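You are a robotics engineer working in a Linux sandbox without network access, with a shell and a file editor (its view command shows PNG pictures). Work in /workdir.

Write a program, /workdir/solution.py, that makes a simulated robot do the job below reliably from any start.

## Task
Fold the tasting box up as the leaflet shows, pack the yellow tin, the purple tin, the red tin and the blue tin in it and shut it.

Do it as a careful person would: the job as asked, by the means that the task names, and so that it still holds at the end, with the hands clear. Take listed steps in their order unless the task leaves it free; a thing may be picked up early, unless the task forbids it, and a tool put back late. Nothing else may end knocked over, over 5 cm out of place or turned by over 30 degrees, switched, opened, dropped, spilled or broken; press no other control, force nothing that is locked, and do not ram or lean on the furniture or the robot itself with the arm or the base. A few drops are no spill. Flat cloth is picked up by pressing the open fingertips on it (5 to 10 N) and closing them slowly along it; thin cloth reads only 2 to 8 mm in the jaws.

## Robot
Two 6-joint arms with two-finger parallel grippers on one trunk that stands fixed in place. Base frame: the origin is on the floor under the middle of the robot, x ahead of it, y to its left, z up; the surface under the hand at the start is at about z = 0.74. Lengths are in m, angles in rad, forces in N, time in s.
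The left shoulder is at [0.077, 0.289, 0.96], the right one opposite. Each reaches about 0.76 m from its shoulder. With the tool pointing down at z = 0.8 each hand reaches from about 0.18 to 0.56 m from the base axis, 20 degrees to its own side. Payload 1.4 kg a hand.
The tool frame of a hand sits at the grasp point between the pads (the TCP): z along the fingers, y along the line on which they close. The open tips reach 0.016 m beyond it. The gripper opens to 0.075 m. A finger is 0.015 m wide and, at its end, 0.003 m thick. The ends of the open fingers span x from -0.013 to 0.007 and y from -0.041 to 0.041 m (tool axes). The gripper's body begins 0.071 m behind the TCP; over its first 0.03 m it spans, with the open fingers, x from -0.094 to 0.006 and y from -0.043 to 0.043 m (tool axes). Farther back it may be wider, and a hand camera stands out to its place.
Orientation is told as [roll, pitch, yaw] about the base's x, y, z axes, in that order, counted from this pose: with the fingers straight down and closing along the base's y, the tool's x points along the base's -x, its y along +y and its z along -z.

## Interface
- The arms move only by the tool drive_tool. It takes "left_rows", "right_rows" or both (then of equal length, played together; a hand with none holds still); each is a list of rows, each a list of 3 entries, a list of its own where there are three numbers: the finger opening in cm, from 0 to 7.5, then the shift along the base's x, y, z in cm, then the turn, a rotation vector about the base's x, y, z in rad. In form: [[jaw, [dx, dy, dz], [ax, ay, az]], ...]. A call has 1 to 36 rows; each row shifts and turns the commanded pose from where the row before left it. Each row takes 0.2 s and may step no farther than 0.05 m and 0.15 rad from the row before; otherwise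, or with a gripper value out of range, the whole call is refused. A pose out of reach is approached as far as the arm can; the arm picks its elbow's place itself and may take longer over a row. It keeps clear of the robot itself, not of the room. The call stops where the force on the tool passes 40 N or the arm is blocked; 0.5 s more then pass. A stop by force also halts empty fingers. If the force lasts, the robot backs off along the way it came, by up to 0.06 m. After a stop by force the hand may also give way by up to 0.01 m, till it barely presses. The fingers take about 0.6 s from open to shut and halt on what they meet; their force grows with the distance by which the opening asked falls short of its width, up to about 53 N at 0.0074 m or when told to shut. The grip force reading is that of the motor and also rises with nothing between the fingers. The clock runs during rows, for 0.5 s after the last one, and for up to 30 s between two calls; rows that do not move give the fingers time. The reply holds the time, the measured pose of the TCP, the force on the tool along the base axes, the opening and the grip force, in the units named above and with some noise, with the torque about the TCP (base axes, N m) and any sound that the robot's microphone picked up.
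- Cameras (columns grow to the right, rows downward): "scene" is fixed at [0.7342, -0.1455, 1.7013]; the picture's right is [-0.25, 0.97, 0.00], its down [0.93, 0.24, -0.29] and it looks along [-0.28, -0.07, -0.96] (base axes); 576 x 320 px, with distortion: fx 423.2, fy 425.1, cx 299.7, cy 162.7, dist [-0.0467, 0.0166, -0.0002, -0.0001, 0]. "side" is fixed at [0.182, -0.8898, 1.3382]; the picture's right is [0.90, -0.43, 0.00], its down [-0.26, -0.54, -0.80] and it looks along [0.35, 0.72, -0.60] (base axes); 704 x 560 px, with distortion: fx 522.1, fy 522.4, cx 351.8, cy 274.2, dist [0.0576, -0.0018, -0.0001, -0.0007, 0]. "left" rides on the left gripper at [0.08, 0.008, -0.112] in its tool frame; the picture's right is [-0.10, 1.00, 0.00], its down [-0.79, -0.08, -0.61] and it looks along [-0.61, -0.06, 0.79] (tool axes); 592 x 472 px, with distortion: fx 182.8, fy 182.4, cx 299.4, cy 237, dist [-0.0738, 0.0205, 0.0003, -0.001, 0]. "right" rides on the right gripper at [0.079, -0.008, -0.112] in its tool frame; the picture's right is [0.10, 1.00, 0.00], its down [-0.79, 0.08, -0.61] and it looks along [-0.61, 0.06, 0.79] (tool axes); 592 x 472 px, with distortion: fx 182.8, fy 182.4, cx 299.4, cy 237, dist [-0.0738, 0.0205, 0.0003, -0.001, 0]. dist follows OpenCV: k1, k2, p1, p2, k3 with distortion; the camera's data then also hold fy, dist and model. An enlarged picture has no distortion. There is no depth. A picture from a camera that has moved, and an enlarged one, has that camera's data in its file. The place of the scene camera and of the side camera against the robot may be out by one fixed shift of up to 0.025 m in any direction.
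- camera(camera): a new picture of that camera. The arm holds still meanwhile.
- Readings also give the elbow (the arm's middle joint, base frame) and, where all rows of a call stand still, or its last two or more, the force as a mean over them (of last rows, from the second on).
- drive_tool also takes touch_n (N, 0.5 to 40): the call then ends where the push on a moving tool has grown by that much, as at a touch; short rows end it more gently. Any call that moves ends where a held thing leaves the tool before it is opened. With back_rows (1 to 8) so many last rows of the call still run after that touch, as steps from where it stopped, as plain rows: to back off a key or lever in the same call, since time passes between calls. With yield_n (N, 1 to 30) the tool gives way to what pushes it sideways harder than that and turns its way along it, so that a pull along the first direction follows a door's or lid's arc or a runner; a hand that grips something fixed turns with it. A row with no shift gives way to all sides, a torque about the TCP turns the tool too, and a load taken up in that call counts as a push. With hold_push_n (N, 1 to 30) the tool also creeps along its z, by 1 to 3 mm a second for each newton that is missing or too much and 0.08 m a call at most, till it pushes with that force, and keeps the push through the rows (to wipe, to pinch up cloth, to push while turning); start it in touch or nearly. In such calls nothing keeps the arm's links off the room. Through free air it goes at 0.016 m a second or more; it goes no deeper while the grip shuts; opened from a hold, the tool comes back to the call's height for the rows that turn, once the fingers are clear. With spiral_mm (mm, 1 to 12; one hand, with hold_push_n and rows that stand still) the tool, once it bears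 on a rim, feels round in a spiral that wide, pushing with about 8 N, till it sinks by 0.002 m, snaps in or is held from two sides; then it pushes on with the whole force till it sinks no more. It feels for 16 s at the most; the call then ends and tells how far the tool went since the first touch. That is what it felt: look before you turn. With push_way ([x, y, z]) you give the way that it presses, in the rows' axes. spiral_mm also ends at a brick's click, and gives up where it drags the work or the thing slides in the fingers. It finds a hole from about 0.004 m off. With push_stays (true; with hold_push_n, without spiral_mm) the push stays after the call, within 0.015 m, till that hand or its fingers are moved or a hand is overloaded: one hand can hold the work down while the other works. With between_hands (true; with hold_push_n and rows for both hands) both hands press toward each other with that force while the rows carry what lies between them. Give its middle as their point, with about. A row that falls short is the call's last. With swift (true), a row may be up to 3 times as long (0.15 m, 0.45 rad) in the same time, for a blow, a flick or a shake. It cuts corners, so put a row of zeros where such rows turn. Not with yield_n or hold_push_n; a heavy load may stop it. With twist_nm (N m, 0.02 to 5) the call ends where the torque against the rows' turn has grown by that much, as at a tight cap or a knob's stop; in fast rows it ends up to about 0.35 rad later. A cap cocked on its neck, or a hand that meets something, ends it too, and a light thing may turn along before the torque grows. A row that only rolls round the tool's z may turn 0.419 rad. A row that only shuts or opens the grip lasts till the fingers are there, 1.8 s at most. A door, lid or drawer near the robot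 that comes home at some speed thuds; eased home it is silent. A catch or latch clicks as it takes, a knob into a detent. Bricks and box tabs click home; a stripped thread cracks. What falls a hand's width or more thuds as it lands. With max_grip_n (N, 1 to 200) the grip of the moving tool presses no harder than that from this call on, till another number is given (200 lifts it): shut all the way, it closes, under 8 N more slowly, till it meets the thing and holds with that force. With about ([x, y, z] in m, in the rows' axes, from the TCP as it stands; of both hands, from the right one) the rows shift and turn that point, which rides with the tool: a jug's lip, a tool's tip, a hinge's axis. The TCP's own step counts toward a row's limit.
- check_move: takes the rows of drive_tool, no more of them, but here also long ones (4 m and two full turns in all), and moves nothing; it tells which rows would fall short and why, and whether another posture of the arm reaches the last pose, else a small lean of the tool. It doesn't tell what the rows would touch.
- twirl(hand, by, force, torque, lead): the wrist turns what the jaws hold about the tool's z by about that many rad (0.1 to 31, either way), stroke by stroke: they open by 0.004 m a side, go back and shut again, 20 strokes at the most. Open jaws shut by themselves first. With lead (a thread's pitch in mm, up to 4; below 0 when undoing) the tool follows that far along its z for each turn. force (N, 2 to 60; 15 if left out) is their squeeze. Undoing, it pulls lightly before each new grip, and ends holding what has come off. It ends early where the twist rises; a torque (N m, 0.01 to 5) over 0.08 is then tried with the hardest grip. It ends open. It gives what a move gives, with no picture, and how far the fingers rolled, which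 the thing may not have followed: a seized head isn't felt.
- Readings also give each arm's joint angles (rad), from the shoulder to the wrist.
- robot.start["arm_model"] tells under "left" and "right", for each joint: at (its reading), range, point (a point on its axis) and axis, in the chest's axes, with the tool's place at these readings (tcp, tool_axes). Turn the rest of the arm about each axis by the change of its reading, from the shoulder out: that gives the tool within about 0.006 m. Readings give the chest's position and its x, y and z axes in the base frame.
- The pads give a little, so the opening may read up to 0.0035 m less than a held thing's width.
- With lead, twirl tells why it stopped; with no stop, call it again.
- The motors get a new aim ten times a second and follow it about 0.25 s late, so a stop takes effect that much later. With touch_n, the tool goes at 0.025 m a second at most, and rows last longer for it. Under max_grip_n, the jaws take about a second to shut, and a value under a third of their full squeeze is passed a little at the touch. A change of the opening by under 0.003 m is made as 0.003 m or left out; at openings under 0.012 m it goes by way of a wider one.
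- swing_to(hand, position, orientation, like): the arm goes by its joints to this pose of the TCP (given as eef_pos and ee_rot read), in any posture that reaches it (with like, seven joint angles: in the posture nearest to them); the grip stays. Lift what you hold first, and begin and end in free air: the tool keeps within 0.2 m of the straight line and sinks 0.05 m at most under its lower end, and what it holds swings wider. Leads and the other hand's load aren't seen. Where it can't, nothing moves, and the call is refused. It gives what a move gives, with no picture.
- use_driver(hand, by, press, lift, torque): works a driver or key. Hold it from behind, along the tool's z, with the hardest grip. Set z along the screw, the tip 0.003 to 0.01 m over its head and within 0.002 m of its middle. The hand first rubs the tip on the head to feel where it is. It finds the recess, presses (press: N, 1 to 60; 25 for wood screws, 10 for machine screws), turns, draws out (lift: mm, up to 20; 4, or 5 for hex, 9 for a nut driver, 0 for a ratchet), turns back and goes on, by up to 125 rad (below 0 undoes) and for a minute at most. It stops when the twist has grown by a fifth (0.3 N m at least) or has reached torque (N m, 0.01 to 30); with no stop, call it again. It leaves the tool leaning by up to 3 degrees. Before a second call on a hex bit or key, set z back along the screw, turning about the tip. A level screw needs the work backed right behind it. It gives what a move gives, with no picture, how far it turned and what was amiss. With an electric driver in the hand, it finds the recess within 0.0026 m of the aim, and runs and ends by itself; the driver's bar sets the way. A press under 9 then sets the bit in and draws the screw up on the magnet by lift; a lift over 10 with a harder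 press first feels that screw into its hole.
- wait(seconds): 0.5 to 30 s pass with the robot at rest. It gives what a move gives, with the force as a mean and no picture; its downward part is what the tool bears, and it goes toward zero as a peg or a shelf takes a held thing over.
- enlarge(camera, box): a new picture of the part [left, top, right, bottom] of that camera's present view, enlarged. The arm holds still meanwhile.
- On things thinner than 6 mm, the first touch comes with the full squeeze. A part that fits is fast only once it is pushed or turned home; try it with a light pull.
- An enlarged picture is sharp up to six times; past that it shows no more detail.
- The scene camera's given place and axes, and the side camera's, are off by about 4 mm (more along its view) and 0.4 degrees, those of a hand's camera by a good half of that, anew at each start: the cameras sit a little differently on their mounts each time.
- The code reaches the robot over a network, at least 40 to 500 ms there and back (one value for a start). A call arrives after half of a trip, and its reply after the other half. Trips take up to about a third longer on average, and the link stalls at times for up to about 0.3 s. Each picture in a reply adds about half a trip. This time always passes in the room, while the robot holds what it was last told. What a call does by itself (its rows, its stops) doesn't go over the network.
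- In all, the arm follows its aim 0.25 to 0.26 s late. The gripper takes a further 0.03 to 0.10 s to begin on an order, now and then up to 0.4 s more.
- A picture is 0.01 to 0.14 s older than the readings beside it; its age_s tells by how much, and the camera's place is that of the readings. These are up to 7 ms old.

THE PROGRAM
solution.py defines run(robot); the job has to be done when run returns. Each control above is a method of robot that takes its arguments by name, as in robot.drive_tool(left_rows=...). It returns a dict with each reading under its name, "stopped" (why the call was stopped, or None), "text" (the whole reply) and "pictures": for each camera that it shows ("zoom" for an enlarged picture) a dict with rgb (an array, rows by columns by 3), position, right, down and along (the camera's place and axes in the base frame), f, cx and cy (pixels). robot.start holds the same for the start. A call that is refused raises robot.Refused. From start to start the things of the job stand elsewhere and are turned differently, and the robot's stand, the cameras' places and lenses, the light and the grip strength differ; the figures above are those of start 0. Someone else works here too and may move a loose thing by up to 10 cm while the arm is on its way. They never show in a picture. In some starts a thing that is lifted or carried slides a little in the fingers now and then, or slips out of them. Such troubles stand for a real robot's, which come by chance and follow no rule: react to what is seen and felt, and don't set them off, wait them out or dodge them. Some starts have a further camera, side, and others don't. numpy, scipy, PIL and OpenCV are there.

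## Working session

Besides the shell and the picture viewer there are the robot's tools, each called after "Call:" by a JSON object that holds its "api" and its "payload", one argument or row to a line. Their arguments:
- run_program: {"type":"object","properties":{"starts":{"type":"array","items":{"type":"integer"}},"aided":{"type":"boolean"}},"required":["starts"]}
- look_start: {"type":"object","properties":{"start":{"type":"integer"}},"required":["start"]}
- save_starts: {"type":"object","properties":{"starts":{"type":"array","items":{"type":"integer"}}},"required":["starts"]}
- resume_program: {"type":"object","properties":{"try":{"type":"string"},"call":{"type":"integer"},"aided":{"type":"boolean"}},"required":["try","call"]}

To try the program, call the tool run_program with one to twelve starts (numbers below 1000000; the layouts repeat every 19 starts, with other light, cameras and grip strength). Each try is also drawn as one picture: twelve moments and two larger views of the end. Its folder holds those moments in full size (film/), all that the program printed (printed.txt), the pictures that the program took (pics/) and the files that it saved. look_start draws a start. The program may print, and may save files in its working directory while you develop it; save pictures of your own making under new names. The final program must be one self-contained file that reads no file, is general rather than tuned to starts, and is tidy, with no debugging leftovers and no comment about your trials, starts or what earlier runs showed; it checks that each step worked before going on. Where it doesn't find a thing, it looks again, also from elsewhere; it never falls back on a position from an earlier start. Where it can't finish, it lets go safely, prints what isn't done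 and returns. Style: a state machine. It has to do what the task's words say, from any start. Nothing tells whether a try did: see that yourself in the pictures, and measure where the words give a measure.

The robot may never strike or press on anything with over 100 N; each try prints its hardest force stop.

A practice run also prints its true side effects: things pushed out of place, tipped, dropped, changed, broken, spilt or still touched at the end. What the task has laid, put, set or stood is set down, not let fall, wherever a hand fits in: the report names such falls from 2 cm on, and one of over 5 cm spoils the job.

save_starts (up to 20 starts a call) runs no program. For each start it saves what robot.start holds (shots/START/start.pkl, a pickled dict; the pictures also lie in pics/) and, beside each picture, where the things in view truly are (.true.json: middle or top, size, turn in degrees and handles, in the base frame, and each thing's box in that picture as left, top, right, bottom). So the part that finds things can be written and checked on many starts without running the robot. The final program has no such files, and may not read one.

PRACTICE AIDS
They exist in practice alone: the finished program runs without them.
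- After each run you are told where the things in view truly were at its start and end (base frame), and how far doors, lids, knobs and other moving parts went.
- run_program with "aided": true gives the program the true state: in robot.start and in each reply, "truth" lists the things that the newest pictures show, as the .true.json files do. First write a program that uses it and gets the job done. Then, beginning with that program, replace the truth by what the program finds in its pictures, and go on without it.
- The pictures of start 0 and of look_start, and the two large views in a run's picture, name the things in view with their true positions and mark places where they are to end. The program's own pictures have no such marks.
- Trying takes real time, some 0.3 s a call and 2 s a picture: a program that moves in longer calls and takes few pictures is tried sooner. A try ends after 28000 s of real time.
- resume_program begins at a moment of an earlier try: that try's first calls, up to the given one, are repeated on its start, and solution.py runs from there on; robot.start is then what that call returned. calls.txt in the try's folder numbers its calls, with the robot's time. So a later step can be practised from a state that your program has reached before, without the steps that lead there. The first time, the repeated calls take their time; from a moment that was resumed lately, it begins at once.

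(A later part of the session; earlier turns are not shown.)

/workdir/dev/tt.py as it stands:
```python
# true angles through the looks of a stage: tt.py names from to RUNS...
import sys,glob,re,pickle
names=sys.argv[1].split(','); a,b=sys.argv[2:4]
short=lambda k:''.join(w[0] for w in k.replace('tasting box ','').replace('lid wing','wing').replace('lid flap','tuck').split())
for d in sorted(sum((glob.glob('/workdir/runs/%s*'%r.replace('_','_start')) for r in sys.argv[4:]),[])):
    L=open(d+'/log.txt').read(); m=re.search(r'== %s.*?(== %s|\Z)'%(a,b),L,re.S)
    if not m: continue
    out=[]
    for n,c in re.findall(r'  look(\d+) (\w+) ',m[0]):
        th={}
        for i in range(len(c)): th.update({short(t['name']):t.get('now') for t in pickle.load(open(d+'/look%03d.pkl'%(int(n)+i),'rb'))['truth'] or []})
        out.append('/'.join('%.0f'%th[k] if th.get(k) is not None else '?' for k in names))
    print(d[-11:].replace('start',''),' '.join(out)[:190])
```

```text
truly, at the end (base frame, m): tasting box middle [0.387, 0.103, 0.741], turned 175.0 degrees; tin middle [0.416, 0.067, 0.759], turned 56.0 degrees; tasting box inside top [0.387, 0.102, 0.743], turned 175.0 degrees; tin middle [0.354, 0.075, 0.759], turned -71.0 degrees; tin middle [0.423, 0.131, 0.759], turned 145.0 degrees; tin middle [0.357, 0.132, 0.759], turned -145.0 degrees; tasting box right front ear middle [0.342, 0.186, 0.767], turned to 89.6 degrees (shut 90.0, open 0.0); tasting box wall top middle [0.394, 0.182, 0.791], turned to 92.8 degrees (shut 90.0, open 0.0); tasting box front wall middle [0.395, 0.185, 0.767], turned to 89.4 degrees (shut 90.0, open 0.0); tasting box inner wall middle [0.394, 0.178, 0.767], turned to 86.4 degrees (shut 90.0, open 0.0); tasting box lid flap middle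 [0.394, 0.173, 0.764], turned to 84.8 degrees (shut 90.0, open 0.0); tasting box right side middle [0.306, 0.111, 0.767], turned to 89.8 degrees (shut 90.0, open 0.0); tasting box right lid wing middle [0.31, 0.106, 0.769], turned to 88.7 degrees (shut 90.0, open 0.0); tasting box left front ear middle [0.446, 0.177, 0.767], turned to 89.6 degrees (shut 90.0, open 0.0); tasting box lid middle [0.387, 0.096, 0.788], turned to 94.9 degrees (shut 90.0, open 0.0); tasting box right back ear middle [0.327, 0.03, 0.767], turned to 89.4 degrees (shut 90.0, open 0.0)
truly, parts that move: tasting box right side turns from 90 (shut) to 0 (open) degrees: -0 at the start, -0 to 159.5 on the way, 89.8 at the end; tasting box right front ear turns from 90 (shut) to 0 (open) degrees: -0 at the start, -73.8 to 146.2 on the way, 89.6 at the end; tasting box front wall turns from 90 (shut) to 0 (open) degrees: -0 at the start, -0 to 90.6 on the way, 89.4 at the end; tasting box wall top turns from 90 (shut) to 0 (open) degrees: -0 at the start, -0 to 97.9 on the way, 92.8 at the end; tasting box right back ear turns from 90 (shut) to 0 (open) degrees: 0 at the start, -73.8 to 145.5 on the way, 89.4 at the end; tasting box inner wall turns from 90 (shut) to 0 (open) degrees: 0 at the start, 0 to 109.5 on the way, 86.4 at the end; tasting box back wall turns from 90 (shut) to 0 (open) degrees: -0 at the start, -0.2 to 90.5 on the way, 87.6 at the end; tasting box left side turns from 90 (shut) to 0 (open) degrees: -0 at the start, -0 to 147.8 on the way, 89.8 at the end
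The box is folded, packed and shut.
END DONE t920 real 1328 cpu 91 looks 116

start 62: the program ran to its end; ended at 844 s after 391 calls; force stops 0; side effects: none; picture: runs/090_start62/film.png
truly, at the start (base frame, m): tasting box middle [0.287, -0.148, 0.741], turned -161.0 degrees; tin middle [0.266, 0.261, 0.756], turned 94.0 degrees; tasting box inside top [0.287, -0.15, 0.743], turned -161.0 degrees; tin middle [0.338, 0.161, 0.756], turned -172.0 degrees; tin middle [0.351, 0.291, 0.756], turned -144.0 degrees; tin middle [0.393, 0.063, 0.756], turned 39.0 degrees; tasting box front wall middle [0.252, -0.047, 0.741], turned to -0.0 degrees (shut 90.0, open 0.0); tasting box wall top middle [0.243, -0.02, 0.741], turned to -0.0 degrees (shut 90.0, open 0.0); tasting box inner wall middle [0.234, 0.006, 0.741], turned to 0.0 degrees (shut 90.0, open 0.0); tasting box left front ear middle [0.352, -0.012, 0.741], turned to -0.0 degrees (shut 90.0, open 0.0); tasting box right front ear middle [0.151, -0.081, 0.741], turned to -0.0 degrees (shut 90.0, open 0.0); tasting box left side middle [0.388, -0.113, 0.741], turned to -0.0 degrees (shut 90.0, open 0.0); tasting box right side middle [0.186, -0.183, 0.741], turned to -0.0 degrees (shut 90.0, open 0.0); tasting box back wall middle [0.322, -0.249, 0.741], turned to -0.0 degrees (shut 90.0, open 0.0); tasting box left back ear middle [0.422, -0.214, 0.741], turned to 0.0 degrees (shut 90.0, open 0.0); tasting box right back ear middle [0.221, -0.283, 0.741], turned to 0.0 degrees (shut 90.0, open 0.0)
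truly, at the end (base frame, m): tasting box middle [0.391, 0.083, 0.741], turned 173.0 degrees; tasting box inside top [0.391, 0.081, 0.743], turned 173.0 degrees; tin middle [0.356, 0.054, 0.759], turned -128.0 degrees; tin middle [0.425, 0.105, 0.759], turned 85.0 degrees; tin middle [0.362, 0.113, 0.759], turned -2.0 degrees; tasting box wall top middle [0.4, 0.16, 0.791], turned to 92.8 degrees (shut 90.0, open 0.0); tasting box front wall middle [0.401, 0.164, 0.767], turned to 89.4 degrees (shut 90.0, open 0.0); tasting box inner wall middle [0.4, 0.157, 0.767], turned to 86.4 degrees (shut 90.0, open 0.0); tasting box lid flap middle [0.399, 0.152, 0.764], turned to 84.8 degrees (shut 90.0, open 0.0); tasting box right side middle [0.31, 0.092, 0.767], turned to 89.8 degrees (shut 90.0, open 0.0); tasting box right lid wing middle [0.314, 0.087, 0.769], turned to 88.3 degrees (shut 90.0, open 0.0); tasting box left front ear middle [0.452, 0.154, 0.767], turned to 89.6 degrees (shut 90.0, open 0.0); tasting box lid middle [0.39, 0.075, 0.788], turned to 94.9 degrees (shut 90.0, open 0.0); tasting box right back ear middle [0.329, 0.011, 0.767], turned to 89.4 degrees (shut 90.0, open 0.0); tasting box left lid wing middle [0.467, 0.069, 0.769], turned to 88.8 degrees (shut 90.0, open 0.0); tasting box left side middle [0.472, 0.073, 0.767], turned to 89.8 degrees (shut 90.0, open 0.0)
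truly, parts that move: tasting box front wall turns from 90 (shut) to 0 (open) degrees: -0 at the start, -0 to 90.6 on the way, 89.4 at the end; tasting box wall top turns from 90 (shut) to 0 (open) degrees: -0 at the start, -0 to 97.9 on the way, 92.8 at the end; tasting box inner wall turns from 90 (shut) to 0 (open) degrees: 0 at the start, 0 to 109.6 on the way, 86.4 at the end; tasting box left front ear turns from 90 (shut) to 0 (open) degrees: -0 at the start, -58.2 to 138.7 on the way, 89.6 at the end; tasting box right front ear turns from 90 (shut) to 0 (open) degrees: -0 at the start, -75.6 to 146.4 on the way, 89.6 at the end; tasting box left side turns from 90 (shut) to 0 (open) degrees: -0 at the start, -0 to 155.6 on the way, 89.8 at the end; tasting box right side turns from 90 (shut) to 0 (open) degrees: -0 at the start, -0 to 160 on the way, 89.8 at the end; tasting box back wall turns from 90 (shut) to 0 (open) degrees: -0 at the start, -0.2 to 90.5 on the way, 87.6 at the end
The box is folded, packed and shut.
END DONE t844 real 1228 cpu 82 looks 111

start 63: the program ran to its end; ended at 843 s after 374 calls; force stops 0; side effects: none; picture: runs/090_start63/film.png
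truly, at the start (base frame, m): tasting box middle [0.491, -0.192, 0.741], turned 174.0 degrees; tin middle [0.417, 0.179, 0.756], turned -164.0 degrees; tasting box inside top [0.491, -0.194, 0.743], turned 174.0 degrees; tin middle [0.601, 0.094, 0.756], turned -10.0 degrees; tin middle [0.538, 0.246, 0.756], turned -106.0 degrees; tin middle [0.446, 0.102, 0.756], turned -104.0 degrees; tasting box right front ear middle [0.396, -0.074, 0.741], turned to -0.0 degrees (shut 90.0, open 0.0); tasting box right side middle [0.385, -0.181, 0.741], turned to -0.0 degrees (shut 90.0, open 0.0); tasting box right back ear middle [0.374, -0.287, 0.741], turned to 0.0 degrees (shut 90.0, open 0.0); tasting box front wall middle [0.502, -0.086, 0.741], turned to -0.0 degrees (shut 90.0, open 0.0); tasting box wall top middle [0.505, -0.058, 0.741], turned to -0.0 degrees (shut 90.0, open 0.0); tasting box inner wall middle [0.508, -0.03, 0.741], turned to 0.0 degrees (shut 90.0, open 0.0); tasting box back wall middle [0.48, -0.298, 0.741], turned to -0.0 degrees (shut 90.0, open 0.0); tasting box right lid wing middle [0.374, -0.393, 0.741], turned to 0.0 degrees (shut 90.0, open 0.0); tasting box left front ear middle [0.608, -0.096, 0.741], turned to -0.0 degrees (shut 90.0, open 0.0); tasting box left side middle [0.597, -0.203, 0.741], turned to -0.0 degrees (shut 90.0, open 0.0)
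truly, at the end (base frame, m): tasting box middle [0.4, 0.098, 0.741], turned 172.0 degrees; tin middle [0.424, 0.062, 0.759], turned 178.0 degrees; tasting box inside top [0.4, 0.097, 0.743], turned 172.0 degrees; tin middle [0.364, 0.068, 0.759], turned 39.0 degrees; tin middle [0.438, 0.12, 0.759], turned 178.0 degrees; tin middle [0.374, 0.128, 0.759], turned -136.0 degrees; tasting box right front ear middle [0.36, 0.184, 0.767], turned to 89.6 degrees (shut 90.0, open 0.0); tasting box wall top middle [0.411, 0.176, 0.791], turned to 92.9 degrees (shut 90.0, open 0.0); tasting box front wall middle [0.412, 0.179, 0.767], turned to 89.4 degrees (shut 90.0, open 0.0); tasting box inner wall middle [0.411, 0.172, 0.766], turned to 86.3 degrees (shut 90.0, open 0.0); tasting box lid flap middle [0.41, 0.168, 0.764], turned to 84.8 degrees (shut 90.0, open 0.0); tasting box right side middle [0.319, 0.11, 0.767], turned to 89.8 degrees (shut 90.0, open 0.0); tasting box right lid wing middle [0.323, 0.105, 0.769], turned to 88.8 degrees (shut 90.0, open 0.0); tasting box lid middle [0.399, 0.091, 0.788], turned to 94.8 degrees (shut 90.0, open 0.0); tasting box left front ear middle [0.463, 0.168, 0.767], turned to 89.6 degrees (shut 90.0, open 0.0); tasting box right back ear middle [0.336, 0.029, 0.767], turned to 89.4 degrees (shut 90.0, open 0.0)
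truly, parts that move: tasting box right front ear turns from 90 (shut) to 0 (open) degrees: -0 at the start, -75.5 to 146.4 on the way, 89.6 at the end; tasting box right side turns from 90 (shut) to 0 (open) degrees: -0 at the start, -0 to 160.1 on the way, 89.8 at the end; tasting box right back ear turns from 90 (shut) to 0 (open) degrees: 0 at the start, -75.4 to 145.5 on the way, 89.4 at the end; tasting box front wall turns from 90 (shut) to 0 (open) degrees: -0 at the start, -0.1 to 90.6 on the way, 89.4 at the end; tasting box wall top turns from 90 (shut) to 0 (open) degrees: -0 at the start, -0.1 to 97.5 on the way, 92.9 at the end; tasting box inner wall turns from 90 (shut) to 0 (open) degrees: 0 at the start, 0 to 109.2 on the way, 86.3 at the end; tasting box back wall turns from 90 (shut) to 0 (open) degrees: -0 at the start, -0 to 90.5 on the way, 87.6 at the end; tasting box right lid wing turns from 90 (shut) to 0 (open) degrees: 0 at the start, 0 to 154.9 on the way, 88.8 at the end
The box is folded, packed and shut.
END DONE t843 real 1225 cpu 82 looks 108

start 64: the program ran to its end; ended at 841 s after 399 calls; force stops 1, the hardest at 40 N; side effects: none; picture: runs/090_start64/film.png
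truly, at the start (base frame, m): tasting box middle [0.398, -0.071, 0.741], turned 160.0 degrees; tin middle [0.63, 0.222, 0.756], turned 114.0 degrees; tasting box inside top [0.397, -0.072, 0.743], turned 160.0 degrees; tin middle [0.432, 0.213, 0.756], turned -101.0 degrees; tin middle [0.398, 0.382, 0.756], turned 32.0 degrees; tin middle [0.54, 0.317, 0.756], turned -172.0 degrees; tasting box right side middle [0.297, -0.034, 0.741], turned to -0.0 degrees (shut 90.0, open 0.0); tasting box right front ear middle [0.334, 0.067, 0.741], turned to -0.0 degrees (shut 90.0, open 0.0); tasting box right back ear middle [0.261, -0.134, 0.741], turned to 0.0 degrees (shut 90.0, open 0.0); tasting box front wall middle [0.434, 0.03, 0.741], turned to -0.0 degrees (shut 90.0, open 0.0); tasting box back wall middle [0.361, -0.171, 0.741], turned to -0.0 degrees (shut 90.0, open 0.0); tasting box wall top middle [0.444, 0.056, 0.741], turned to -0.0 degrees (shut 90.0, open 0.0); tasting box inner wall middle [0.453, 0.083, 0.741], turned to -0.0 degrees (shut 90.0, open 0.0); tasting box right lid wing middle [0.235, -0.237, 0.741], turned to 0.0 degrees (shut 90.0, open 0.0); tasting box left side middle [0.498, -0.107, 0.741], turned to -0.0 degrees (shut 90.0, open 0.0); tasting box lid middle [0.327, -0.267, 0.741], turned to -0.0 degrees (shut 90.0, open 0.0)
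truly, at the end (base frame, m): tasting box middle [0.408, 0.076, 0.741], turned 169.0 degrees; tin middle [0.432, 0.042, 0.759], turned 74.0 degrees; tasting box inside top [0.408, 0.075, 0.743], turned 169.0 degrees; tin middle [0.37, 0.051, 0.759], turned -81.0 degrees; tin middle [0.446, 0.097, 0.759], turned -106.0 degrees; tin middle [0.386, 0.108, 0.759], turned 127.0 degrees; tasting box right front ear middle [0.372, 0.164, 0.767], turned to 89.6 degrees (shut 90.0, open 0.0); tasting box wall top middle [0.424, 0.153, 0.791], turned to 92.9 degrees (shut 90.0, open 0.0); tasting box front wall middle [0.424, 0.157, 0.767], turned to 89.4 degrees (shut 90.0, open 0.0); tasting box inner wall middle [0.423, 0.15, 0.766], turned to 86.2 degrees (shut 90.0, open 0.0); tasting box right side middle [0.328, 0.093, 0.767], turned to 89.8 degrees (shut 90.0, open 0.0); tasting box lid flap middle [0.422, 0.145, 0.764], turned to 84.8 degrees (shut 90.0, open 0.0); tasting box right lid wing middle [0.331, 0.087, 0.769], turned to 88.5 degrees (shut 90.0, open 0.0); tasting box lid middle [0.407, 0.069, 0.788], turned to 94.9 degrees (shut 90.0, open 0.0); tasting box left front ear middle [0.475, 0.143, 0.767], turned to 89.6 degrees (shut 90.0, open 0.0); tasting box right back ear middle [0.34, 0.01, 0.767], turned to 89.4 degrees (shut 90.0, open 0.0)
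truly, parts that move: tasting box right side turns from 90 (shut) to 0 (open) degrees: -0 at the start, -0 to 159.9 on the way, 89.8 at the end; tasting box right front ear turns from 90 (shut) to 0 (open) degrees: -0 at the start, -75 to 146 on the way, 89.6 at the end; tasting box right back ear turns from 90 (shut) to 0 (open) degrees: 0 at the start, -75 to 146 on the way, 89.4 at the end; tasting box front wall turns from 90 (shut) to 0 (open) degrees: -0 at the start, -0 to 90.6 on the way, 89.4 at the end; tasting box back wall turns from 90 (shut) to 0 (open) degrees: -0 at the start, -0.4 to 90.5 on the way, 87.6 at the end; tasting box wall top turns from 90 (shut) to 0 (open) degrees: -0 at the start, -0 to 97.9 on the way, 92.9 at the end; tasting box inner wall turns from 90 (shut) to 0 (open) degrees: -0 at the start, -0.1 to 109.7 on the way, 86.2 at the end; tasting box right lid wing turns from 90 (shut) to 0 (open) degrees: 0 at the start, 0 to 154.6 on the way, 88.5 at the end
TROUBLE front_wall t452 ['seat_tabs', 'go', 'go']: stopped in row 7 (right hand): the force on the tool passed its limit at 40 N (the readings are fro
The box is folded, packed and shut.
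END DONE t841 real 1268 cpu 90 looks 118

start 65: the program ran to its end; ended at 864 s after 413 calls; force stops 0; side effects: none; picture: runs/090_start65/film.png
truly, at the start (base frame, m): tasting box middle [0.496, -0.223, 0.741], turned 164.0 degrees; tin middle [0.383, 0.092, 0.756], turned -69.0 degrees; tasting box inside top [0.496, -0.224, 0.743], turned 164.0 degrees; tin middle [0.372, 0.196, 0.756], turned -14.0 degrees; tin middle [0.468, 0.054, 0.756], turned -77.0 degrees; tin middle [0.576, 0.051, 0.756], turned 11.0 degrees; tasting box right side middle [0.393, -0.194, 0.741], turned to -0.0 degrees (shut 90.0, open 0.0); tasting box right front ear middle [0.423, -0.09, 0.741], turned to -0.0 degrees (shut 90.0, open 0.0); tasting box right back ear middle [0.365, -0.296, 0.741], turned to 0.0 degrees (shut 90.0, open 0.0); tasting box front wall middle [0.525, -0.12, 0.741], turned to -0.0 degrees (shut 90.0, open 0.0); tasting box back wall middle [0.467, -0.325, 0.741], turned to -0.0 degrees (shut 90.0, open 0.0); tasting box wall top middle [0.533, -0.092, 0.741], turned to -0.0 degrees (shut 90.0, open 0.0); tasting box right lid wing middle [0.346, -0.4, 0.741], turned to 0.0 degrees (shut 90.0, open 0.0); tasting box inner wall middle [0.54, -0.065, 0.741], turned to 0.0 degrees (shut 90.0, open 0.0); tasting box lid middle [0.44, -0.423, 0.741], turned to 0.0 degrees (shut 90.0, open 0.0); tasting box left side middle [0.599, -0.251, 0.741], turned to -0.0 degrees (shut 90.0, open 0.0)
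truly, at the end (base frame, m): tasting box middle [0.395, 0.096, 0.741], turned 172.0 degrees; tin middle [0.422, 0.057, 0.759], turned -81.0 degrees; tasting box inside top [0.395, 0.094, 0.743], turned 172.0 degrees; tin middle [0.359, 0.069, 0.759], turned 14.0 degrees; tin middle [0.43, 0.119, 0.759], turned 105.0 degrees; tin middle [0.374, 0.125, 0.759], turned -22.0 degrees; tasting box right front ear middle [0.354, 0.181, 0.767], turned to 89.6 degrees (shut 90.0, open 0.0); tasting box wall top middle [0.405, 0.174, 0.791], turned to 94.0 degrees (shut 90.0, open 0.0); tasting box front wall middle [0.406, 0.177, 0.767], turned to 89.5 degrees (shut 90.0, open 0.0); tasting box inner wall middle [0.405, 0.17, 0.766], turned to 85.1 degrees (shut 90.0, open 0.0); tasting box lid flap middle [0.404, 0.166, 0.764], turned to 84.8 degrees (shut 90.0, open 0.0); tasting box right side middle [0.314, 0.107, 0.767], turned to 89.8 degrees (shut 90.0, open 0.0); tasting box right lid wing middle [0.317, 0.102, 0.769], turned to 88.2 degrees (shut 90.0, open 0.0); tasting box left front ear middle [0.457, 0.167, 0.767], turned to 89.6 degrees (shut 90.0, open 0.0); tasting box lid middle [0.394, 0.089, 0.788], turned to 94.9 degrees (shut 90.0, open 0.0); tasting box right back ear middle [0.331, 0.026, 0.767], turned to 89.4 degrees (shut 90.0, open 0.0)
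truly, parts that move: tasting box right side turns from 90 (shut) to 0 (open) degrees: -0 at the start, -0 to 159.9 on the way, 89.8 at the end; tasting box right front ear turns from 90 (shut) to 0 (open) degrees: -0 at the start, -74.6 to 146.3 on the way, 89.6 at the end; tasting box right back ear turns from 90 (shut) to 0 (open) degrees: 0 at the start, -74.5 to 145.8 on the way, 89.4 at the end; tasting box front wall turns from 90 (shut) to 0 (open) degrees: -0 at the start, -0.1 to 90.6 on the way, 89.5 at the end; tasting box back wall turns from 90 (shut) to 0 (open) degrees: -0 at the start, -1 to 90.5 on the way, 87.6 at the end; tasting box wall top turns from 90 (shut) to 0 (open) degrees: -0 at the start, -0.1 to 97.3 on the way, 94 at the end; tasting box right lid wing turns from 90 (shut) to 0 (open) degrees: 0 at the start, 0 to 154.6 on the way, 88.2 at the end; tasting box inner wall turns from 90 (shut) to 0 (open) degrees: 0 at the start, -0.1 to 110.4 on the way, 85.1 at the end
The box is folded, packed and shut.
END DONE t864 real 1265 cpu 103 looks 116

start 66: the program ran to its end; ended at 839 s after 394 calls; force stops 0; side effects: none; picture: runs/090_start66/film.png
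truly, at the start (base frame, m): tasting box middle [0.397, -0.226, 0.741], turned -172.0 degrees; tin middle [0.258, 0.032, 0.756], turned -129.0 degrees; tasting box inside top [0.397, -0.228, 0.743], turned -172.0 degrees; tin middle [0.343, 0.039, 0.756], turned 63.0 degrees; tin middle [0.519, 0.003, 0.756], turned -89.0 degrees; tin middle [0.436, 0.039, 0.756], turned -77.0 degrees; tasting box back wall middle [0.412, -0.332, 0.741], turned to -0.0 degrees (shut 90.0, open 0.0); tasting box right back ear middle [0.306, -0.346, 0.741], turned to 0.0 degrees (shut 90.0, open 0.0); tasting box right side middle [0.291, -0.241, 0.741], turned to -0.0 degrees (shut 90.0, open 0.0); tasting box lid middle [0.426, -0.433, 0.741], turned to 0.0 degrees (shut 90.0, open 0.0); tasting box right lid wing middle [0.331, -0.449, 0.741], turned to 0.0 degrees (shut 90.0, open 0.0); tasting box left back ear middle [0.517, -0.317, 0.741], turned to 0.0 degrees (shut 90.0, open 0.0); tasting box left side middle [0.503, -0.212, 0.741], turned to -0.0 degrees (shut 90.0, open 0.0); tasting box front wall middle [0.382, -0.121, 0.741], turned to -0.0 degrees (shut 90.0, open 0.0); tasting box left lid wing middle [0.522, -0.422, 0.741], turned to 0.0 degrees (shut 90.0, open 0.0); tasting box right front ear middle [0.277, -0.135, 0.741], turned to -0.0 degrees (shut 90.0, open 0.0)
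truly, at the end (base frame, m): tasting box middle [0.404, 0.106, 0.741], turned 173.0 degrees; tasting box inside top [0.403, 0.104, 0.743], turned 173.0 degrees; tin middle [0.367, 0.08, 0.759], turned 115.0 degrees; tin middle [0.435, 0.128, 0.759], turned 134.0 degrees; tin middle [0.376, 0.135, 0.759], turned -98.0 degrees; tasting box right front ear middle [0.362, 0.19, 0.767], turned to 89.6 degrees (shut 90.0, open 0.0); tasting box wall top middle [0.414, 0.184, 0.791], turned to 92.9 degrees (shut 90.0, open 0.0); tasting box front wall middle [0.414, 0.187, 0.767], turned to 89.4 degrees (shut 90.0, open 0.0); tasting box inner wall middle [0.413, 0.18, 0.766], turned to 86.3 degrees (shut 90.0, open 0.0); tasting box lid flap middle [0.413, 0.175, 0.764], turned to 84.8 degrees (shut 90.0, open 0.0); tasting box right side middle [0.323, 0.116, 0.767], turned to 89.8 degrees (shut 90.0, open 0.0); tasting box right lid wing middle [0.326, 0.111, 0.769], turned to 88.5 degrees (shut 90.0, open 0.0); tasting box lid middle [0.403, 0.099, 0.788], turned to 94.9 degrees (shut 90.0, open 0.0); tasting box left front ear middle [0.466, 0.177, 0.767], turned to 89.6 degrees (shut 90.0, open 0.0); tasting box right back ear middle [0.34, 0.035, 0.767], turned to 89.4 degrees (shut 90.0, open 0.0); tasting box left lid wing middle [0.48, 0.091, 0.769], turned to 88.4 degrees (shut 90.0, open 0.0)
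truly, parts that move: tasting box back wall turns from 90 (shut) to 0 (open) degrees: -0 at the start, -0.1 to 90.5 on the way, 87.6 at the end; tasting box right back ear turns from 90 (shut) to 0 (open) degrees: 0 at the start, -72.7 to 145.6 on the way, 89.4 at the end; tasting box right side turns from 90 (shut) to 0 (open) degrees: -0 at the start, -0 to 159.3 on the way, 89.8 at the end; tasting box lid turns from 90 (shut) to 0 (open) degrees: 0 at the start, 0 to 94.9 on the way, 94.9 at the end; tasting box right lid wing turns from 90 (shut) to 0 (open) degrees: 0 at the start, 0 to 154.6 on the way, 88.5 at the end; tasting box left back ear turns from 90 (shut) to 0 (open) degrees: 0 at the start, -41 to 147.2 on the way, 89.4 at the end; tasting box left side turns from 90 (shut) to 0 (open) degrees: -0 at the start, -0 to 150.3 on the way, 89.8 at the end; tasting box front wall turns from 90 (shut) to 0 (open) degrees: -0 at the start, -0.1 to 90.6 on the way, 89.4 at the end
The box is folded, packed and shut.
END DONE t839 real 1244 cpu 85 looks 115

start 67: the program ran to its end; ended at 990 s after 431 calls; force stops 0; side effects: none; picture: runs/090_start67/film.png
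truly, at the start (base frame, m): tasting box middle [0.327, -0.184, 0.741], turned -177.0 degrees; tin middle [0.552, -0.017, 0.756], turned 121.0 degrees; tasting box inside top [0.327, -0.186, 0.743], turned -177.0 degrees; tin middle [0.399, 0.101, 0.756], turned 126.0 degrees; tin middle [0.483, 0.221, 0.756], turned 147.0 degrees; tin middle [0.438, 0.015, 0.756], turned -96.0 degrees; tasting box back wall middle [0.333, -0.291, 0.741], turned to -0.0 degrees (shut 90.0, open 0.0); tasting box left side middle [0.434, -0.178, 0.741], turned to -0.0 degrees (shut 90.0, open 0.0); tasting box left back ear middle [0.439, -0.284, 0.741], turned to 0.0 degrees (shut 90.0, open 0.0); tasting box right side middle [0.221, -0.19, 0.741], turned to -0.0 degrees (shut 90.0, open 0.0); tasting box front wall middle [0.321, -0.078, 0.741], turned to -0.0 degrees (shut 90.0, open 0.0); tasting box right back ear middle [0.227, -0.296, 0.741], turned to 0.0 degrees (shut 90.0, open 0.0); tasting box left front ear middle [0.428, -0.071, 0.741], turned to -0.0 degrees (shut 90.0, open 0.0); tasting box lid middle [0.339, -0.392, 0.741], turned to 0.0 degrees (shut 90.0, open 0.0); tasting box wall top middle [0.32, -0.049, 0.741], turned to -0.0 degrees (shut 90.0, open 0.0); tasting box left lid wing middle [0.435, -0.39, 0.741], turned to 0.0 degrees (shut 90.0, open 0.0)
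truly, at the end (base frame, m): tasting box middle [0.385, 0.098, 0.741], turned 172.0 degrees; tin middle [0.411, 0.063, 0.759], turned 106.0 degrees; tasting box inside top [0.385, 0.096, 0.743], turned 172.0 degrees; tin middle [0.347, 0.071, 0.759], turned 173.0 degrees; tin middle [0.423, 0.122, 0.759], turned 26.0 degrees; tin middle [0.355, 0.132, 0.759], turned -116.0 degrees; tasting box right front ear middle [0.343, 0.183, 0.767], turned to 89.6 degrees (shut 90.0, open 0.0); tasting box wall top middle [0.395, 0.176, 0.791], turned to 92.6 degrees (shut 90.0, open 0.0); tasting box front wall middle [0.396, 0.179, 0.767], turned to 89.4 degrees (shut 90.0, open 0.0); tasting box inner wall middle [0.395, 0.172, 0.767], turned to 86.6 degrees (shut 90.0, open 0.0); tasting box lid flap middle [0.394, 0.168, 0.764], turned to 84.8 degrees (shut 90.0, open 0.0); tasting box right side middle [0.304, 0.109, 0.767], turned to 89.8 degrees (shut 90.0, open 0.0); tasting box right lid wing middle [0.308, 0.104, 0.769], turned to 88.6 degrees (shut 90.0, open 0.0); tasting box left front ear middle [0.447, 0.169, 0.767], turned to 89.6 degrees (shut 90.0, open 0.0); tasting box lid middle [0.384, 0.091, 0.788], turned to 94.9 degrees (shut 90.0, open 0.0); tasting box right back ear middle [0.322, 0.027, 0.767], turned to 89.4 degrees (shut 90.0, open 0.0)
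truly, parts that move: tasting box back wall turns from 90 (shut) to 0 (open) degrees: -0 at the start, -0.1 to 90.5 on the way, 87.6 at the end; tasting box left side turns from 90 (shut) to 0 (open) degrees: -0 at the start, -0 to 148.2 on the way, 89.7 at the end; tasting box left back ear turns from 90 (shut) to 0 (open) degrees: 0 at the start, -34.3 to 146.2 on the way, 89.4 at the end; tasting box right side turns from 90 (shut) to 0 (open) degrees: -0 at the start, -0 to 160 on the way, 89.8 at the end; tasting box front wall turns from 90 (shut) to 0 (open) degrees: -0 at the start, -0.3 to 90.6 on the way, 89.4 at the end; tasting box right back ear turns from 90 (shut) to 0 (open) degrees: 0 at the start, -75.3 to 146.5 on the way, 89.4 at the end; tasting box left front ear turns from 90 (shut) to 0 (open) degrees: -0 at the start, -29.5 to 142.2 on the way, 89.6 at the end; tasting box lid turns from 90 (shut) to 0 (open) degrees: 0 at the start, -0.1 to 94.9 on the way, 94.9 at the end
The box is folded, packed and shut.
END DONE t990 real 1399 cpu 90 looks 124
```

```bash
cd /workdir && for d in runs/090_*; do echo $d $(awk '/== front_wall/{f=1} /== pack/{f=0} f' $d/log.txt | grep true | sed -n '1p;4p' | sed 's/true//; s/tab.*//' | tr -s ' ' | tr '\n' '|'); done; echo; awk '/== seat_tabs/{f=1} /== pack/{f=0} f' runs/090_start64/log.txt | cut -c1-170 | head -50
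```

```text
runs/090_start109 rs=91.9 iw=9.6 wt=2.7 ls=91.0 fw=0.0 | iw=46.4 fw=88.7 wt=97.1 rs=90.0 ls=90.0 |
runs/090_start110 rs=91.8 iw=11.2 wt=0.9 ls=88.5 fw=0.0 | iw=46.4 fw=88.3 wt=96.8 rs=90.0 ls=90.1 |
runs/090_start111 rs=91.9 iw=6.8 wt=0.2 ls=88.9 fw=0.0 | iw=42.0 fw=90.5 wt=97.9 rs=90.1 ls=90.3 |
runs/090_start49 rs=91.3 iw=10.3 wt=1.3 ls=91.9 fw=0.0 | iw=44.2 fw=89.4 wt=97.3 rs=90.0 ls=90.0 |
runs/090_start54 rs=91.9 iw=13.9 wt=-0.3 ls=91.2 fw=0.0 | iw=41.6 wt=96.7 fw=88.2 rs=90.0 ls=90.0 |
runs/090_start61 rs=91.9 iw=4.8 wt=4.1 ls=88.5 fw=0.0 | iw=42.3 fw=90.5 wt=97.8 rs=90.0 ls=90.4 |
runs/090_start62 rs=91.9 iw=9.6 wt=1.6 ls=91.3 fw=0.0 | iw=45.2 fw=90.3 wt=97.8 rs=90.1 ls=90.3 |
runs/090_start63 iw=12.6 rs=91.9 wt=0.1 ls=91.0 fw=0.0 | iw=44.4 fw=89.6 wt=97.3 rs=90.0 ls=90.2 |
runs/090_start64 rs=91.9 iw=9.6 wt=3.0 ls=91.0 fw=0.0 | iw=41.4 fw=90.4 wt=97.8 rs=90.0 ls=90.0 |
runs/090_start65 iw=11.7 rs=91.2 ls=91.9 wt=1.8 fw=0.0 | iw=43.1 fw=89.2 wt=97.3 rs=90.0 ls=90.0 |
runs/090_start66 rs=91.5 iw=13.9 ls=88.2 wt=-0.2 fw=0.0 | iw=44.9 fw=88.7 wt=97.1 rs=90.0 ls=90.1 |
runs/090_start67 rs=91.9 iw=10.0 wt=1.8 ls=88.7 fw=0.0 | iw=46.7 fw=88.4 wt=97.0 rs=90.0 ls=90.0 |

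== seat_tabs t430.5
 432 seat_tabs L g26.1/2 at 69,-0,20 P 0,0,-3 F 0,0,2 off -3,-0,2
 434 seat_tabs L g22.2/7 at 71,1,20 P 0,0,0 F 3,2,1 off -2,1,4
 435 seat_tabs L g19.9/26 at 72,1,20 P 0,0,2 F 3,1,-1 off -3,1,5
 438 seat_tabs L g19.9/11 at 72,-1,20 P 0,0,0 F -3,-2,2 off -5,-1,5
 440 seat_tabs L g18.7/20 at 73,-0,20 P 0,0,0 F 1,1,1 off -4,-0,5
 442 seat_tabs L g26.8/1 at 70,-1,6 P 0,0,-5 F -1,-0,1 off -4,-1,-6
 444 seat_tabs L g8.6/34 at 77,0,6 P 0,0,0 F -1,-2,-2 off 0,0,-9
 446 seat_tabs L g21.6/0 at 82,-1,17 P 0,0,0 F 2,3,1 off -2,-1,1
 448 seat_tabs L g22.4/4 at 84,-3,16 P 8,0,-4 F -4,3,5 off -0,-3,1 R g0.0/42 at -32,20,1 P -5,-0,-25 F 5,0,26 off -1,3,-2
 450 seat_tabs L g22.7/6 at 84,-4,15 P 13,0,-6 F -12,1,7 off -0,-4,0 R g0.0/41 at -32,20,1 P -8,-0,-25 F 8,-1,25 off -1,4,-2
   * t452 stopped in row 7 (right hand): the force on the tool passed its limit at 40 N (the readings are from after the
     stop l cmd-read [-22.021 126.562 -10.987] [ 0.488  0.147 -0.085] F [-2.8  1.4 -0.6] gap 0.0216 0.1
     stop r cmd-read [ -59.641 -102.197  -55.592] [-0.461  0.161  0.047] F [0.  0.4 0.1] gap 0.0 0.1
 452 seat_tabs L g21.6/0 at 75,-7,15 P 0,0,0 F 1,3,-1 off 0,0,0 R g0.0/0 at -23,16,6 P 0,0,0 F 0,0,0 off 0,0,0
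TROUBLE front_wall t452 ['seat_tabs', 'go', 'go']: stopped in row 7 (right hand): the force on the tool passed its limit at 40 N (the readings are from after the stop); t
 455 let_go R g12.0/0 at -57,24,51 P 0,0,0 F 0,-1,-1 off -13,8,-11
   regain r [ -6.201  -9.847 -13.962] [-0.701  0.253 -0.362] [-0.006 -0.001  0.   ] False t458
 458 travel<rest R g74.6/0 at -358,29,164 P 0,0,0 F 1,2,-0 off 0,1,-0
 458 rest<let_go
 460 let_go L g33.5/0 at 90,-0,68 P 0,0,0 F 0,-0,-1 off 19,5,-7
   regain l [-0.751 17.809  0.536] [-1.351  1.409 -0.164] [ 0.007  0.011 -0.   ] False t464
 464 travel<rest L g75.0/0 at 376,137,164 P 0,0,0 F -0,0,0 off 1,2,-0
 464 rest<let_go
  look63 s q0.98 0.368 -0.084 85 err -5 1 -0 fw=90~5/90 wt=8~8/78 iw=9~8/? rfe=84~1/90
  look64 zlr q0.90 0.369 -0.086 85 err -4 -1 -0 fw=89~5/90 wt=118~8/78 iw=4~8/? rfe=84~1/90
== front_wall t464.4 cpu 58
 474 hold_down R g0.0/39 at -32,18,95 P 0,0,0 F -1,2,0 off -2,3,2
 475 hold_down R g0.0/39 at -31,12,15 P 0,0,0 F -0,1,2 off -1,-3,3
 478 land<hold_down R g0.0/38 at -32,16,2 P 0,0,-25 F 2,-0,26 off -2,1,-1
 480 straddle_front L g48.0/0 at 66,-2,85 P 0,0,0 F 5,4,0 off -4,-2,-0 R g0.0/38 at -32,16,3 P 0,0,-25 F 1,-1,24 off -1,0,-0
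  look67 zl q0.94 0.367 -0.085 85 err -6 -0 -0 fw=88~2/90 wt=123~5/78 iw=70~5/101 rfe=84~1/90 lfe=83~1/90
 485 straddle_front L g48.0/0 at 68,-1,24 P 0,0,0 F 0,0,0 off -2,-1,3
== seat_tabs t485.2
 487 seat_tabs L g26.0/0 at 74,2,12 P 0,0,-3 F 0,-1,1 off 2,2,-6
 488 seat_tabs L g21.1/0 at 75,1,12 P 0,0,0 F -1,-1,0 off 2,1,-4
 490 seat_tabs L g17.0/0 at 76,2,14 P 0,0,2 F 2,1,-1 off 1,2,-1
   * t492 heard: click, click
 492 seat_tabs L g9.1/15 at 79,1,14 P 0,0,0 F -1,-1,1 off 2,1,-1
 494 seat_tabs L g22.1/0 at 84,-2,16 P 0,0,0 F 1,1,0 off 0,-2,1
 496 seat_tabs L g22.1/0 at 84,-2,16 P 0,0,0 F 1,1,0 off -0,-2,1 R g0.0/39 at -32,15,3 P 0,0,-25 F -0,-1,25 off -0,0,-0
 497 seat_tabs L g22.1/0 at 81,1,64 P 0,0,0 F -0,-0,-1 off 2,1,-6
 499 press_wall_top L g0.0/41 at 76,-2,63 P 0,0,0 F -1,1,0 off -0,-2,3
 500 land<press_wall_top L g0.0/40 at 78,-0,55 P 0,0,-4 F -2,-2,6 off 1,-0,1
 504 press_wall_top L g0.0/40 at 78,0,53 P 0,0,-23 F 1,0,22 off 1,0,-1
 505 press_wall_top L g0.0/41 at 77,0,69 P 0,0,0 F 1,2,-1 off 1,0,-5
 508 lift_off<front_wall R g0.0/39 at -40,15,78 P 0,0,0 F -0,0,-0 off -2,1,-4
 509 hover<front_wall L g74.9/0 at 131,0,116 P 0,0,0 F -3,-5,0 off 1,0,-2
  look69 zl q0.88 0.368 -0.083 85 err -5 2 -0 wt=95~1/90
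```

```bash
cd /workdir && awk '/== lid/{f=1} f' runs/090_start111/log.txt | grep -E "look|==|TROUBLE" | cut -c1-170; echo; grep -n -B8 -A22 "TROUBLE pack" runs/090_start54/log.txt | cut -c1-170
```

```text
== lid t707.6 cpu 62
  look89 zl q0.83 0.365 -0.076 91 err 10 2 0 wt=95~1/81 iw=85~1/98
  look91 zr q0.87 0.404 0.096 82 err 10 2 0 wt=95~1/80 iw=85~1/100
  look93 zr q0.87 0.403 0.096 82 err 9 2 0 wt=95~1/80 iw=85~1/100
  look95 zr q0.90 0.403 0.095 82 err 9 2 0 wt=95~1/80 iw=85~1/100 t=10~2/?
== raise_lid t753.2
  look97 zr q0.43 0.403 0.095 82 err 8 -4 0 wt=95~1/80 iw=85~1/100 bw=21~8/39 l=35~8/? t=10~4/12
  look99 s q0.60 0.405 0.096 82 err 10 -3 -0 wt=95~1/80 iw=85~1/100 bw=24~5/? l=21~6/? t=8~3/12
TROUBLE lid t780 ['lid']: the lid does not stay up
  look100 s q0.88 0.404 0.101 82 err 9 2 -0 wt=95~1/80 iw=85~1/99 bw=32~6/39 l=9~7/? t=11~5/12 rw=6~7/? lw=5~6/?
  look101 zlr q0.91 0.407 0.100 82 err 12 1 0 wt=95~1/80 iw=85~1/99 bw=38~5/39 l=1~5/? t=12~5/12 rw=1~5/? lw=1~5/?
== lid t798.5 cpu 78
  look104 zl q0.83 0.405 0.100 82 err 10 1 -0 wt=95~1/80 iw=85~1/99 bw=38~2/39 l=1~2/? t=12~2/? rw=0~2/? lw=0~2/?
== raise_lid t819.1
  look106 zr q0.60 0.405 0.100 82 err 9 1 0 wt=95~1/80 iw=85~1/101 bw=6~5/? l=44~5/? t=5~2/12
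== wings t843.6 cpu 89
== fold_wing t843.6
  look108 zr q0.72 0.406 0.103 82 err 10 4 0 wt=95~1/80 iw=85~1/101 bw=26~2/? l=20~2/0 t=8~1/12 lw=2~2/0
  look110 zr q0.83 0.406 0.107 82 err 10 8 0 wt=95~1/80 iw=85~1/101 bw=30~1/? l=10~1/-0 t=-1~1/1 lw=84~1/85
== fold_wing t879.9
  look112 zr q0.88 0.405 0.105 82 err 9 6 0 wt=95~1/80 iw=85~1/101 bw=35~2/? l=4~2/-0 lw=85~2/85
  look114 zr q0.88 0.406 0.101 82 err 10 2 -0 wt=95~1/80 iw=85~1/101 bw=38~1/? l=2~1/0 t=-2~1/-2 lw=91~1/92
== fold_wing t905.9
  look116 zr q0.87 0.405 0.101 82 err 9 2 0 wt=95~1/80 iw=85~1/101 bw=38~2/? l=1~2/0 rw=1~2/0
  look118 zr q0.85 0.406 0.101 82 err 10 2 0 wt=95~1/80 iw=85~1/101 bw=38~1/? l=-0~2/-0 t=-2~1/-2 rw=91~1/89
== tuck t944.9 cpu 105
== fold_tuck t954.0
  look120 zr q0.90 0.405 0.099 82 err 9 -0 0 
  look122 zr q0.84 0.406 0.100 82 err 10 2 0 bw=37~2/? l=0~2/?
== shut t981.8 cpu 106
TROUBLE shut t982 ['shut']: the lid has sunk
  look124 s q0.85 0.406 0.103 82 err 10 3 0 bw=39~6/37 l=-4~7/? t=53~5/54 rw=93~5/? lw=93~5/?
  look125 zlr q0.88 0.407 0.100 82 err 11 0 0 bw=37~5/37 l=-1~5/? t=52~5/54 rw=90~5/? lw=93~5/?
== lid t995.2 cpu 112
  look128 zl q0.81 0.406 0.101 82 err 10 1 0 bw=36~2/37 l=-0~2/? t=52~2/? rw=90~2/? lw=93~2/?
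== raise_lid t1014.9
  look130 zr q0.75 0.407 0.101 82 err 11 2 0 bw=15~3/? l=40~3/? t=49~2/54
== wings t1038.5 cpu 122
== tuck t1038.5 cpu 122
== shut t1051.6 cpu 122
== raise_back t1051.6
== bring_lid_over t1075.4
== tuck_in t1089.7
  look132 zl q0.87 0.406 0.101 82 err 10 1 0 bw=88~1/90 l=64~2/62 t=49~1/50 rbe=85~1/90 lbe=85~1/90
  look134 zl q0.87 0.406 0.099 83 err 10 -0 -0 bw=87~1/? l=93~2/95 t=85~2/85
END DONE t1137 real 1627 cpu 127 looks 135

222- 547 rest<pack
223- 550 sight_tin L g74.8/0 at 275,-169,55 P 0,0,0 F -1,-0,1 off -4,1,3
224-  tins67 y 0.522 0.214 err 6 4 z0.756 tilt 0;
225- 553 pick L g69.7/0 at 279,-172,14 P 0,0,0 F -1,1,2 off -1,-1,2
226- 556 pick L g46.6/29 at 280,-171,14 P 0,0,0 F 0,-0,1 off -1,0,1
227-   * t559 stopped in row 7 (left hand): the held thing left the tool; the commanded pose is now the measured one
228-     stop l cmd-read [ -7.727 -38.539  -2.322] [ 0.005  0.01  -0.06 ] F [ 0.6 -0.6 -0.5] gap 0.0168 0.1
229- 559 carry L g16.8/0 at 236,-171,88 P 0,0,0 F -1,-1,-0 off 0,0,0
230:TROUBLE pack t559 ['carry', 'go', 'go']: stopped in row 7 (left hand): the held thing left the tool; the commanded pose is now the measured one
231- 560 let_go R g75.0/0 at -366,76,162 P 0,0,0 F 0,-1,-0 off 0,-0,0
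232- 562 let_go L g12.0/0 at 234,-170,87 P 0,0,0 F 1,0,-0 off -2,1,-0
233-   regain l [ 3.289 -2.144 -0.365] [ 0.889 -0.744  0.035] [ 0.004 -0.001 -0.001] False t566
234- 566 travel<rest L g74.5/0 at 374,81,164 P 0,0,0 F -0,-2,-0 off -1,-1,0
235- 566 rest<let_go
236-  look68 s q0.94 0.364 -0.072 92 err 9 1 -0 wt=95~1/89 iw=85~1/90
237-  look69 zlr q0.91 0.364 -0.073 92 err 9 -0 -0 wt=95~1/89 iw=85~1/90
238-== pack t565.5 cpu 54
239-   regain r [-0.431  1.094 -0.33 ] [ 0.369  0.594 -0.23 ] [ 0.005 -0.004 -0.   ] False t570
240- 570 travel<rest R g75.0/0 at -364,75,164 P 0,0,0 F 2,1,-0 off 1,-1,-0
241- 570 rest<pack
242-  tins72 y 0.521 0.222 err 8 0 z0.756 tilt 0;
243- 574 sight_tin L g74.5/0 at 290,-171,56 P 0,0,0 F 0,-0,-0 off 0,-1,4
244-  tins73 y 0.520 0.223 err 7 1 z0.756 tilt 0;
245- 577 pick L g69.5/0 at 290,-171,16 P 0,0,0 F 1,0,2 off -0,-1,4
246- 579 pick L g46.4/29 at 290,-170,14 P 0,0,0 F 1,-0,1 off -0,-0,2
247- 583 carry L g46.4/29 at -39,-34,85 P 0,0,0 F 1,1,0 off -3,2,-1
248-  look74 zl q0.91 0.364 -0.073 92 err 9 0 -0 wt=95~1/89 iw=85~1/90
249- 588 carry L g46.4/29 at -35,-35,17 P 0,0,-3 F -1,0,6 off 1,1,0
250- 590 carry L g58.4/0 at -35,-35,84 P 0,0,0 F -3,-2,-2 off 1,1,-5
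251-  tins76 y 0.398 -0.106 err 10 -1 z0.759 tilt 0;
252- 596 sight_tin L g75.0/0 at 326,144,51 P 0,0,0 F -1,0,0 off 2,-1,0
```

```bash
cd /workdir && python3 dev/tt.py bw,l raise_lid raise_back 090; for n in 111 54; do echo; awk '/== raise_lid/{f=1} /== wings/{f=0} f' runs/090_start$n/log.txt | cut -c1-150 | head -12; done
```

```text
90_109 ?/? ?/36 ?/36 ?/36 ?/37 ?/36 ?/?
90_110 ?/? ?/35 ?/35 ?/35 ?/34 ?/34 ?/?
90_111 39/? ?/? 39/? 39/? 39/? ?/? ?/0 ?/-0 ?/-0 ?/0 ?/0 ?/-0 ?/-0 ?/? 37/? 37/? 37/? ?/?
090_49 ?/? ?/40 ?/40 ?/40 ?/40 ?/40 ?/?
090_54 ?/? ?/37 ?/37 ?/37 ?/34 ?/34 ?/34 ?/34 ?/?
090_61 ?/? ?/40 ?/40 ?/40 ?/40 ?/40 ?/?
090_62 16/? ?/42 ?/41 ?/41 ?/39 ?/39 13/?
090_63 ?/? ?/41 ?/41 ?/41 ?/41 ?/41 ?/?
090_64 ?/? ?/37 ?/37 ?/37 ?/36 ?/36 ?/?
090_65 ?/? ?/53 ?/53 ?/53 ?/53 ?/53 ?/?
090_66 ?/? ?/31 ?/29 ?/29 ?/32 ?/32 ?/?
090_67 ?/? ?/30 ?/30 ?/30 ?/? ?/30 ?/?

== raise_lid t753.2
 758 raise_lid R g0.0/47 at -342,-1,15 P 0,0,0 F 1,1,2 off 1,-1,2
 760 land<raise_lid R g0.0/46 at -343,-1,-1 P 0,0,-2 F -1,-1,1 off -2,-1,-2
 773 raise_lid R g0.0/46 at -67,2,100 P 2,0,-1 F -2,2,0 off -1,2,-1
 778 raise_lid R g0.0/46 at -299,2,148 P 0,0,0 F 0,0,-1 off 1,2,-2
 780 watch_lid R g74.9/0 at -279,-1,229 P 0,0,0 F -0,-1,0 off 1,-1,-1
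  look97 zr q0.43 0.403 0.095 82 err 8 -4 0 wt=95~1/80 iw=85~1/100 bw=21~8/39 l=35~8/? t=10~4/12
  look99 s q0.60 0.405 0.096 82 err 10 -3 -0 wt=95~1/80 iw=85~1/100 bw=24~5/? l=21~6/? t=8~3/12
TROUBLE lid t780 ['lid']: the lid does not stay up
 791 let_go R g74.9/0 at -279,-1,230 P 0,0,0 F -1,1,-0 off 1,-1,1
 793 rest<let_go R g74.9/0 at -543,28,164 P 0,0,0 F -1,-3,1 off 3,0,0
 796 let_go L g20.8/0 at 82,-2,96 P 0,0,0 F -1,-0,-0 off 1,-0,-3

== raise_lid t735.3
 740 raise_lid R g0.0/46 at -341,-0,14 P 0,0,0 F 1,0,0 off 1,-0,1
 742 land<raise_lid R g0.0/45 at -345,1,-1 P 0,0,-2 F 1,2,2 off -4,1,-3
 755 raise_lid R g0.0/46 at -67,1,100 P 2,-0,-1 F -1,1,1 off -1,1,-1
 759 raise_lid R g0.0/46 at -299,2,148 P 0,0,0 F 1,-2,-0 off 1,2,-2
 761 watch_lid R g75.0/0 at -281,1,228 P 0,0,0 F -0,-1,-1 off -1,1,-2
  look103 zr q0.86 0.405 0.095 82 err 9 0 0 wt=95~1/89 iw=85~1/92 bw=23~3/? l=37~3/? t=18~2/21
```

```bash
cd /workdir && for d in runs/090_* runs/073_* runs/07[0-2]_*; do [ -f $d/log.txt ] && echo ${d:5} $(awk '/== lid/{f=1} /== wings/{f=0} f' $d/log.txt | grep -E "look|land<raise_lid" | grep -oE " t=[^ ]+| l=[^ ]+|at -3[^P]+" | head -7 | tr -d '\n'); done | cut -c1-140; grep -n "def crease_moment" -A6 src/*.py
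```

```text
090_start109 t=12~3/?at -342,1,-2 l=35~3/? t=19~1/19
090_start110 t=17~2/?at -344,-2,-1 l=35~3/? t=17~2/19
090_start111 t=10~2/?at -343,-1,-1 l=35~8/? t=10~4/12 l=21~6/? t=8~3/12 l=9~7/?
090_start49 t=-0~2/? t=17~3/?at -343,1,-0 l=41~3/? t=21~1/21
090_start54 t=-0~2/? t=17~3/?at -345,1,-1 l=37~3/? t=18~2/21
090_start61 t=15~3/?at -345,-0,-2 l=43~3/? t=19~1/19
090_start62 t=21~2/?at -345,-0,-2 l=41~3/? t=21~1/22
090_start63 t=18~3/?at -345,2,-1 l=41~3/? t=21~1/21
090_start64 t=2~3/? t=20~3/?at -344,-0,-0 l=37~3/? t=19~2/21
090_start65 t=22~3/?at -345,1,-1 l=53~3/? t=23~1/24
090_start66 t=1~2/? t=19~3/?at -342,-0,-1 l=33~3/? t=20~1/21
090_start67 t=-0~2/? t=13~3/?at -343,-1,-2 l=31~3/? t=17~1/16
073_start44 t=16~3/?at -328,-4,-1 l=19~3/? t=19~1/19
073_start48 t=4~3/? t=18~3/?at -344,1,-1 l=25~3/? t=21~2/22
073_start49 t=21~3/?at -343,1,-0 l=42~3/? t=25~1/25
073_start50 t=16~3/?at -327,-3,-2 l=-0~8/? t=16~10/20 l=-0~5/? t=19~5/20 l=-1~2/?
073_start51 t=19~3/?at -343,2,-0 l=40~3/? t=23~2/22
073_start52 t=16~3/?at -328,-3,-3 l=18~3/? t=19~1/19
073_start53 t=2~3/? t=19~3/?at -344,1,-2 l=39~3/? t=20~1/20
073_start54 t=17~3/?at -342,1,-2 l=33~3/? t=21~1/21
073_start55 t=24~3/?at -343,0,1 l=39~3/? t=23~2/25
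073_start56 t=1~2/? t=19~3/?at -345,-2,-1 l=39~3/? t=21~1/21
073_start59 t=0~2/? t=16~3/?at -331,-2,-2 l=17~3/? t=16~1/18
073_start60 t=23~2/?at -343,-2,-1 l=35~3/? t=21~2/24
070_start38 t=18~3/?at -345,-1,0 l=28~3/? t=21~2/22
070_start39 t=20~3/?at -343,1,-2 l=37~3/? t=19~1/21
070_start40
070_start41 t=24~2/?at -345,0,-0 l=42~3/? t=24~2/26
070_start42 t=-0~2/? t=19~3/?at -344,1,-1 l=15~3/? t=19~1/20
070_start43 t=-0~2/? t=18~3/?at -344,2,-1 l=40~3/? t=22~1/22
070_start44
070_start45 t=0~3/? t=10~3/?at -342,0,0 l=27~3/? t=11~2/13
070_start46 t=17~3/?at -328,-2,-1 l=14~3/? t=19~1/19
070_start47 t=26~3/?at -344,1,-0 l=42~3/? t=25~1/27
071_start40
072_start38
src/f_poses.py:11:def crease_moment(angle):
src/f_poses.py-12-    """N m that a crease as wide as the box needs to bend to this angle for the first time."""
src/f_poses.py-13-    return 0.35 * min(angle, 7 * DEG + 0.42 * angle)
src/f_poses.py-14-
src/f_poses.py-15-
src/f_poses.py-16-def leaning(box, arm, lean):
src/f_poses.py-17-    """Axes of a hand that closes along the box and leans toward its own end of it by lean (degrees)."""
```

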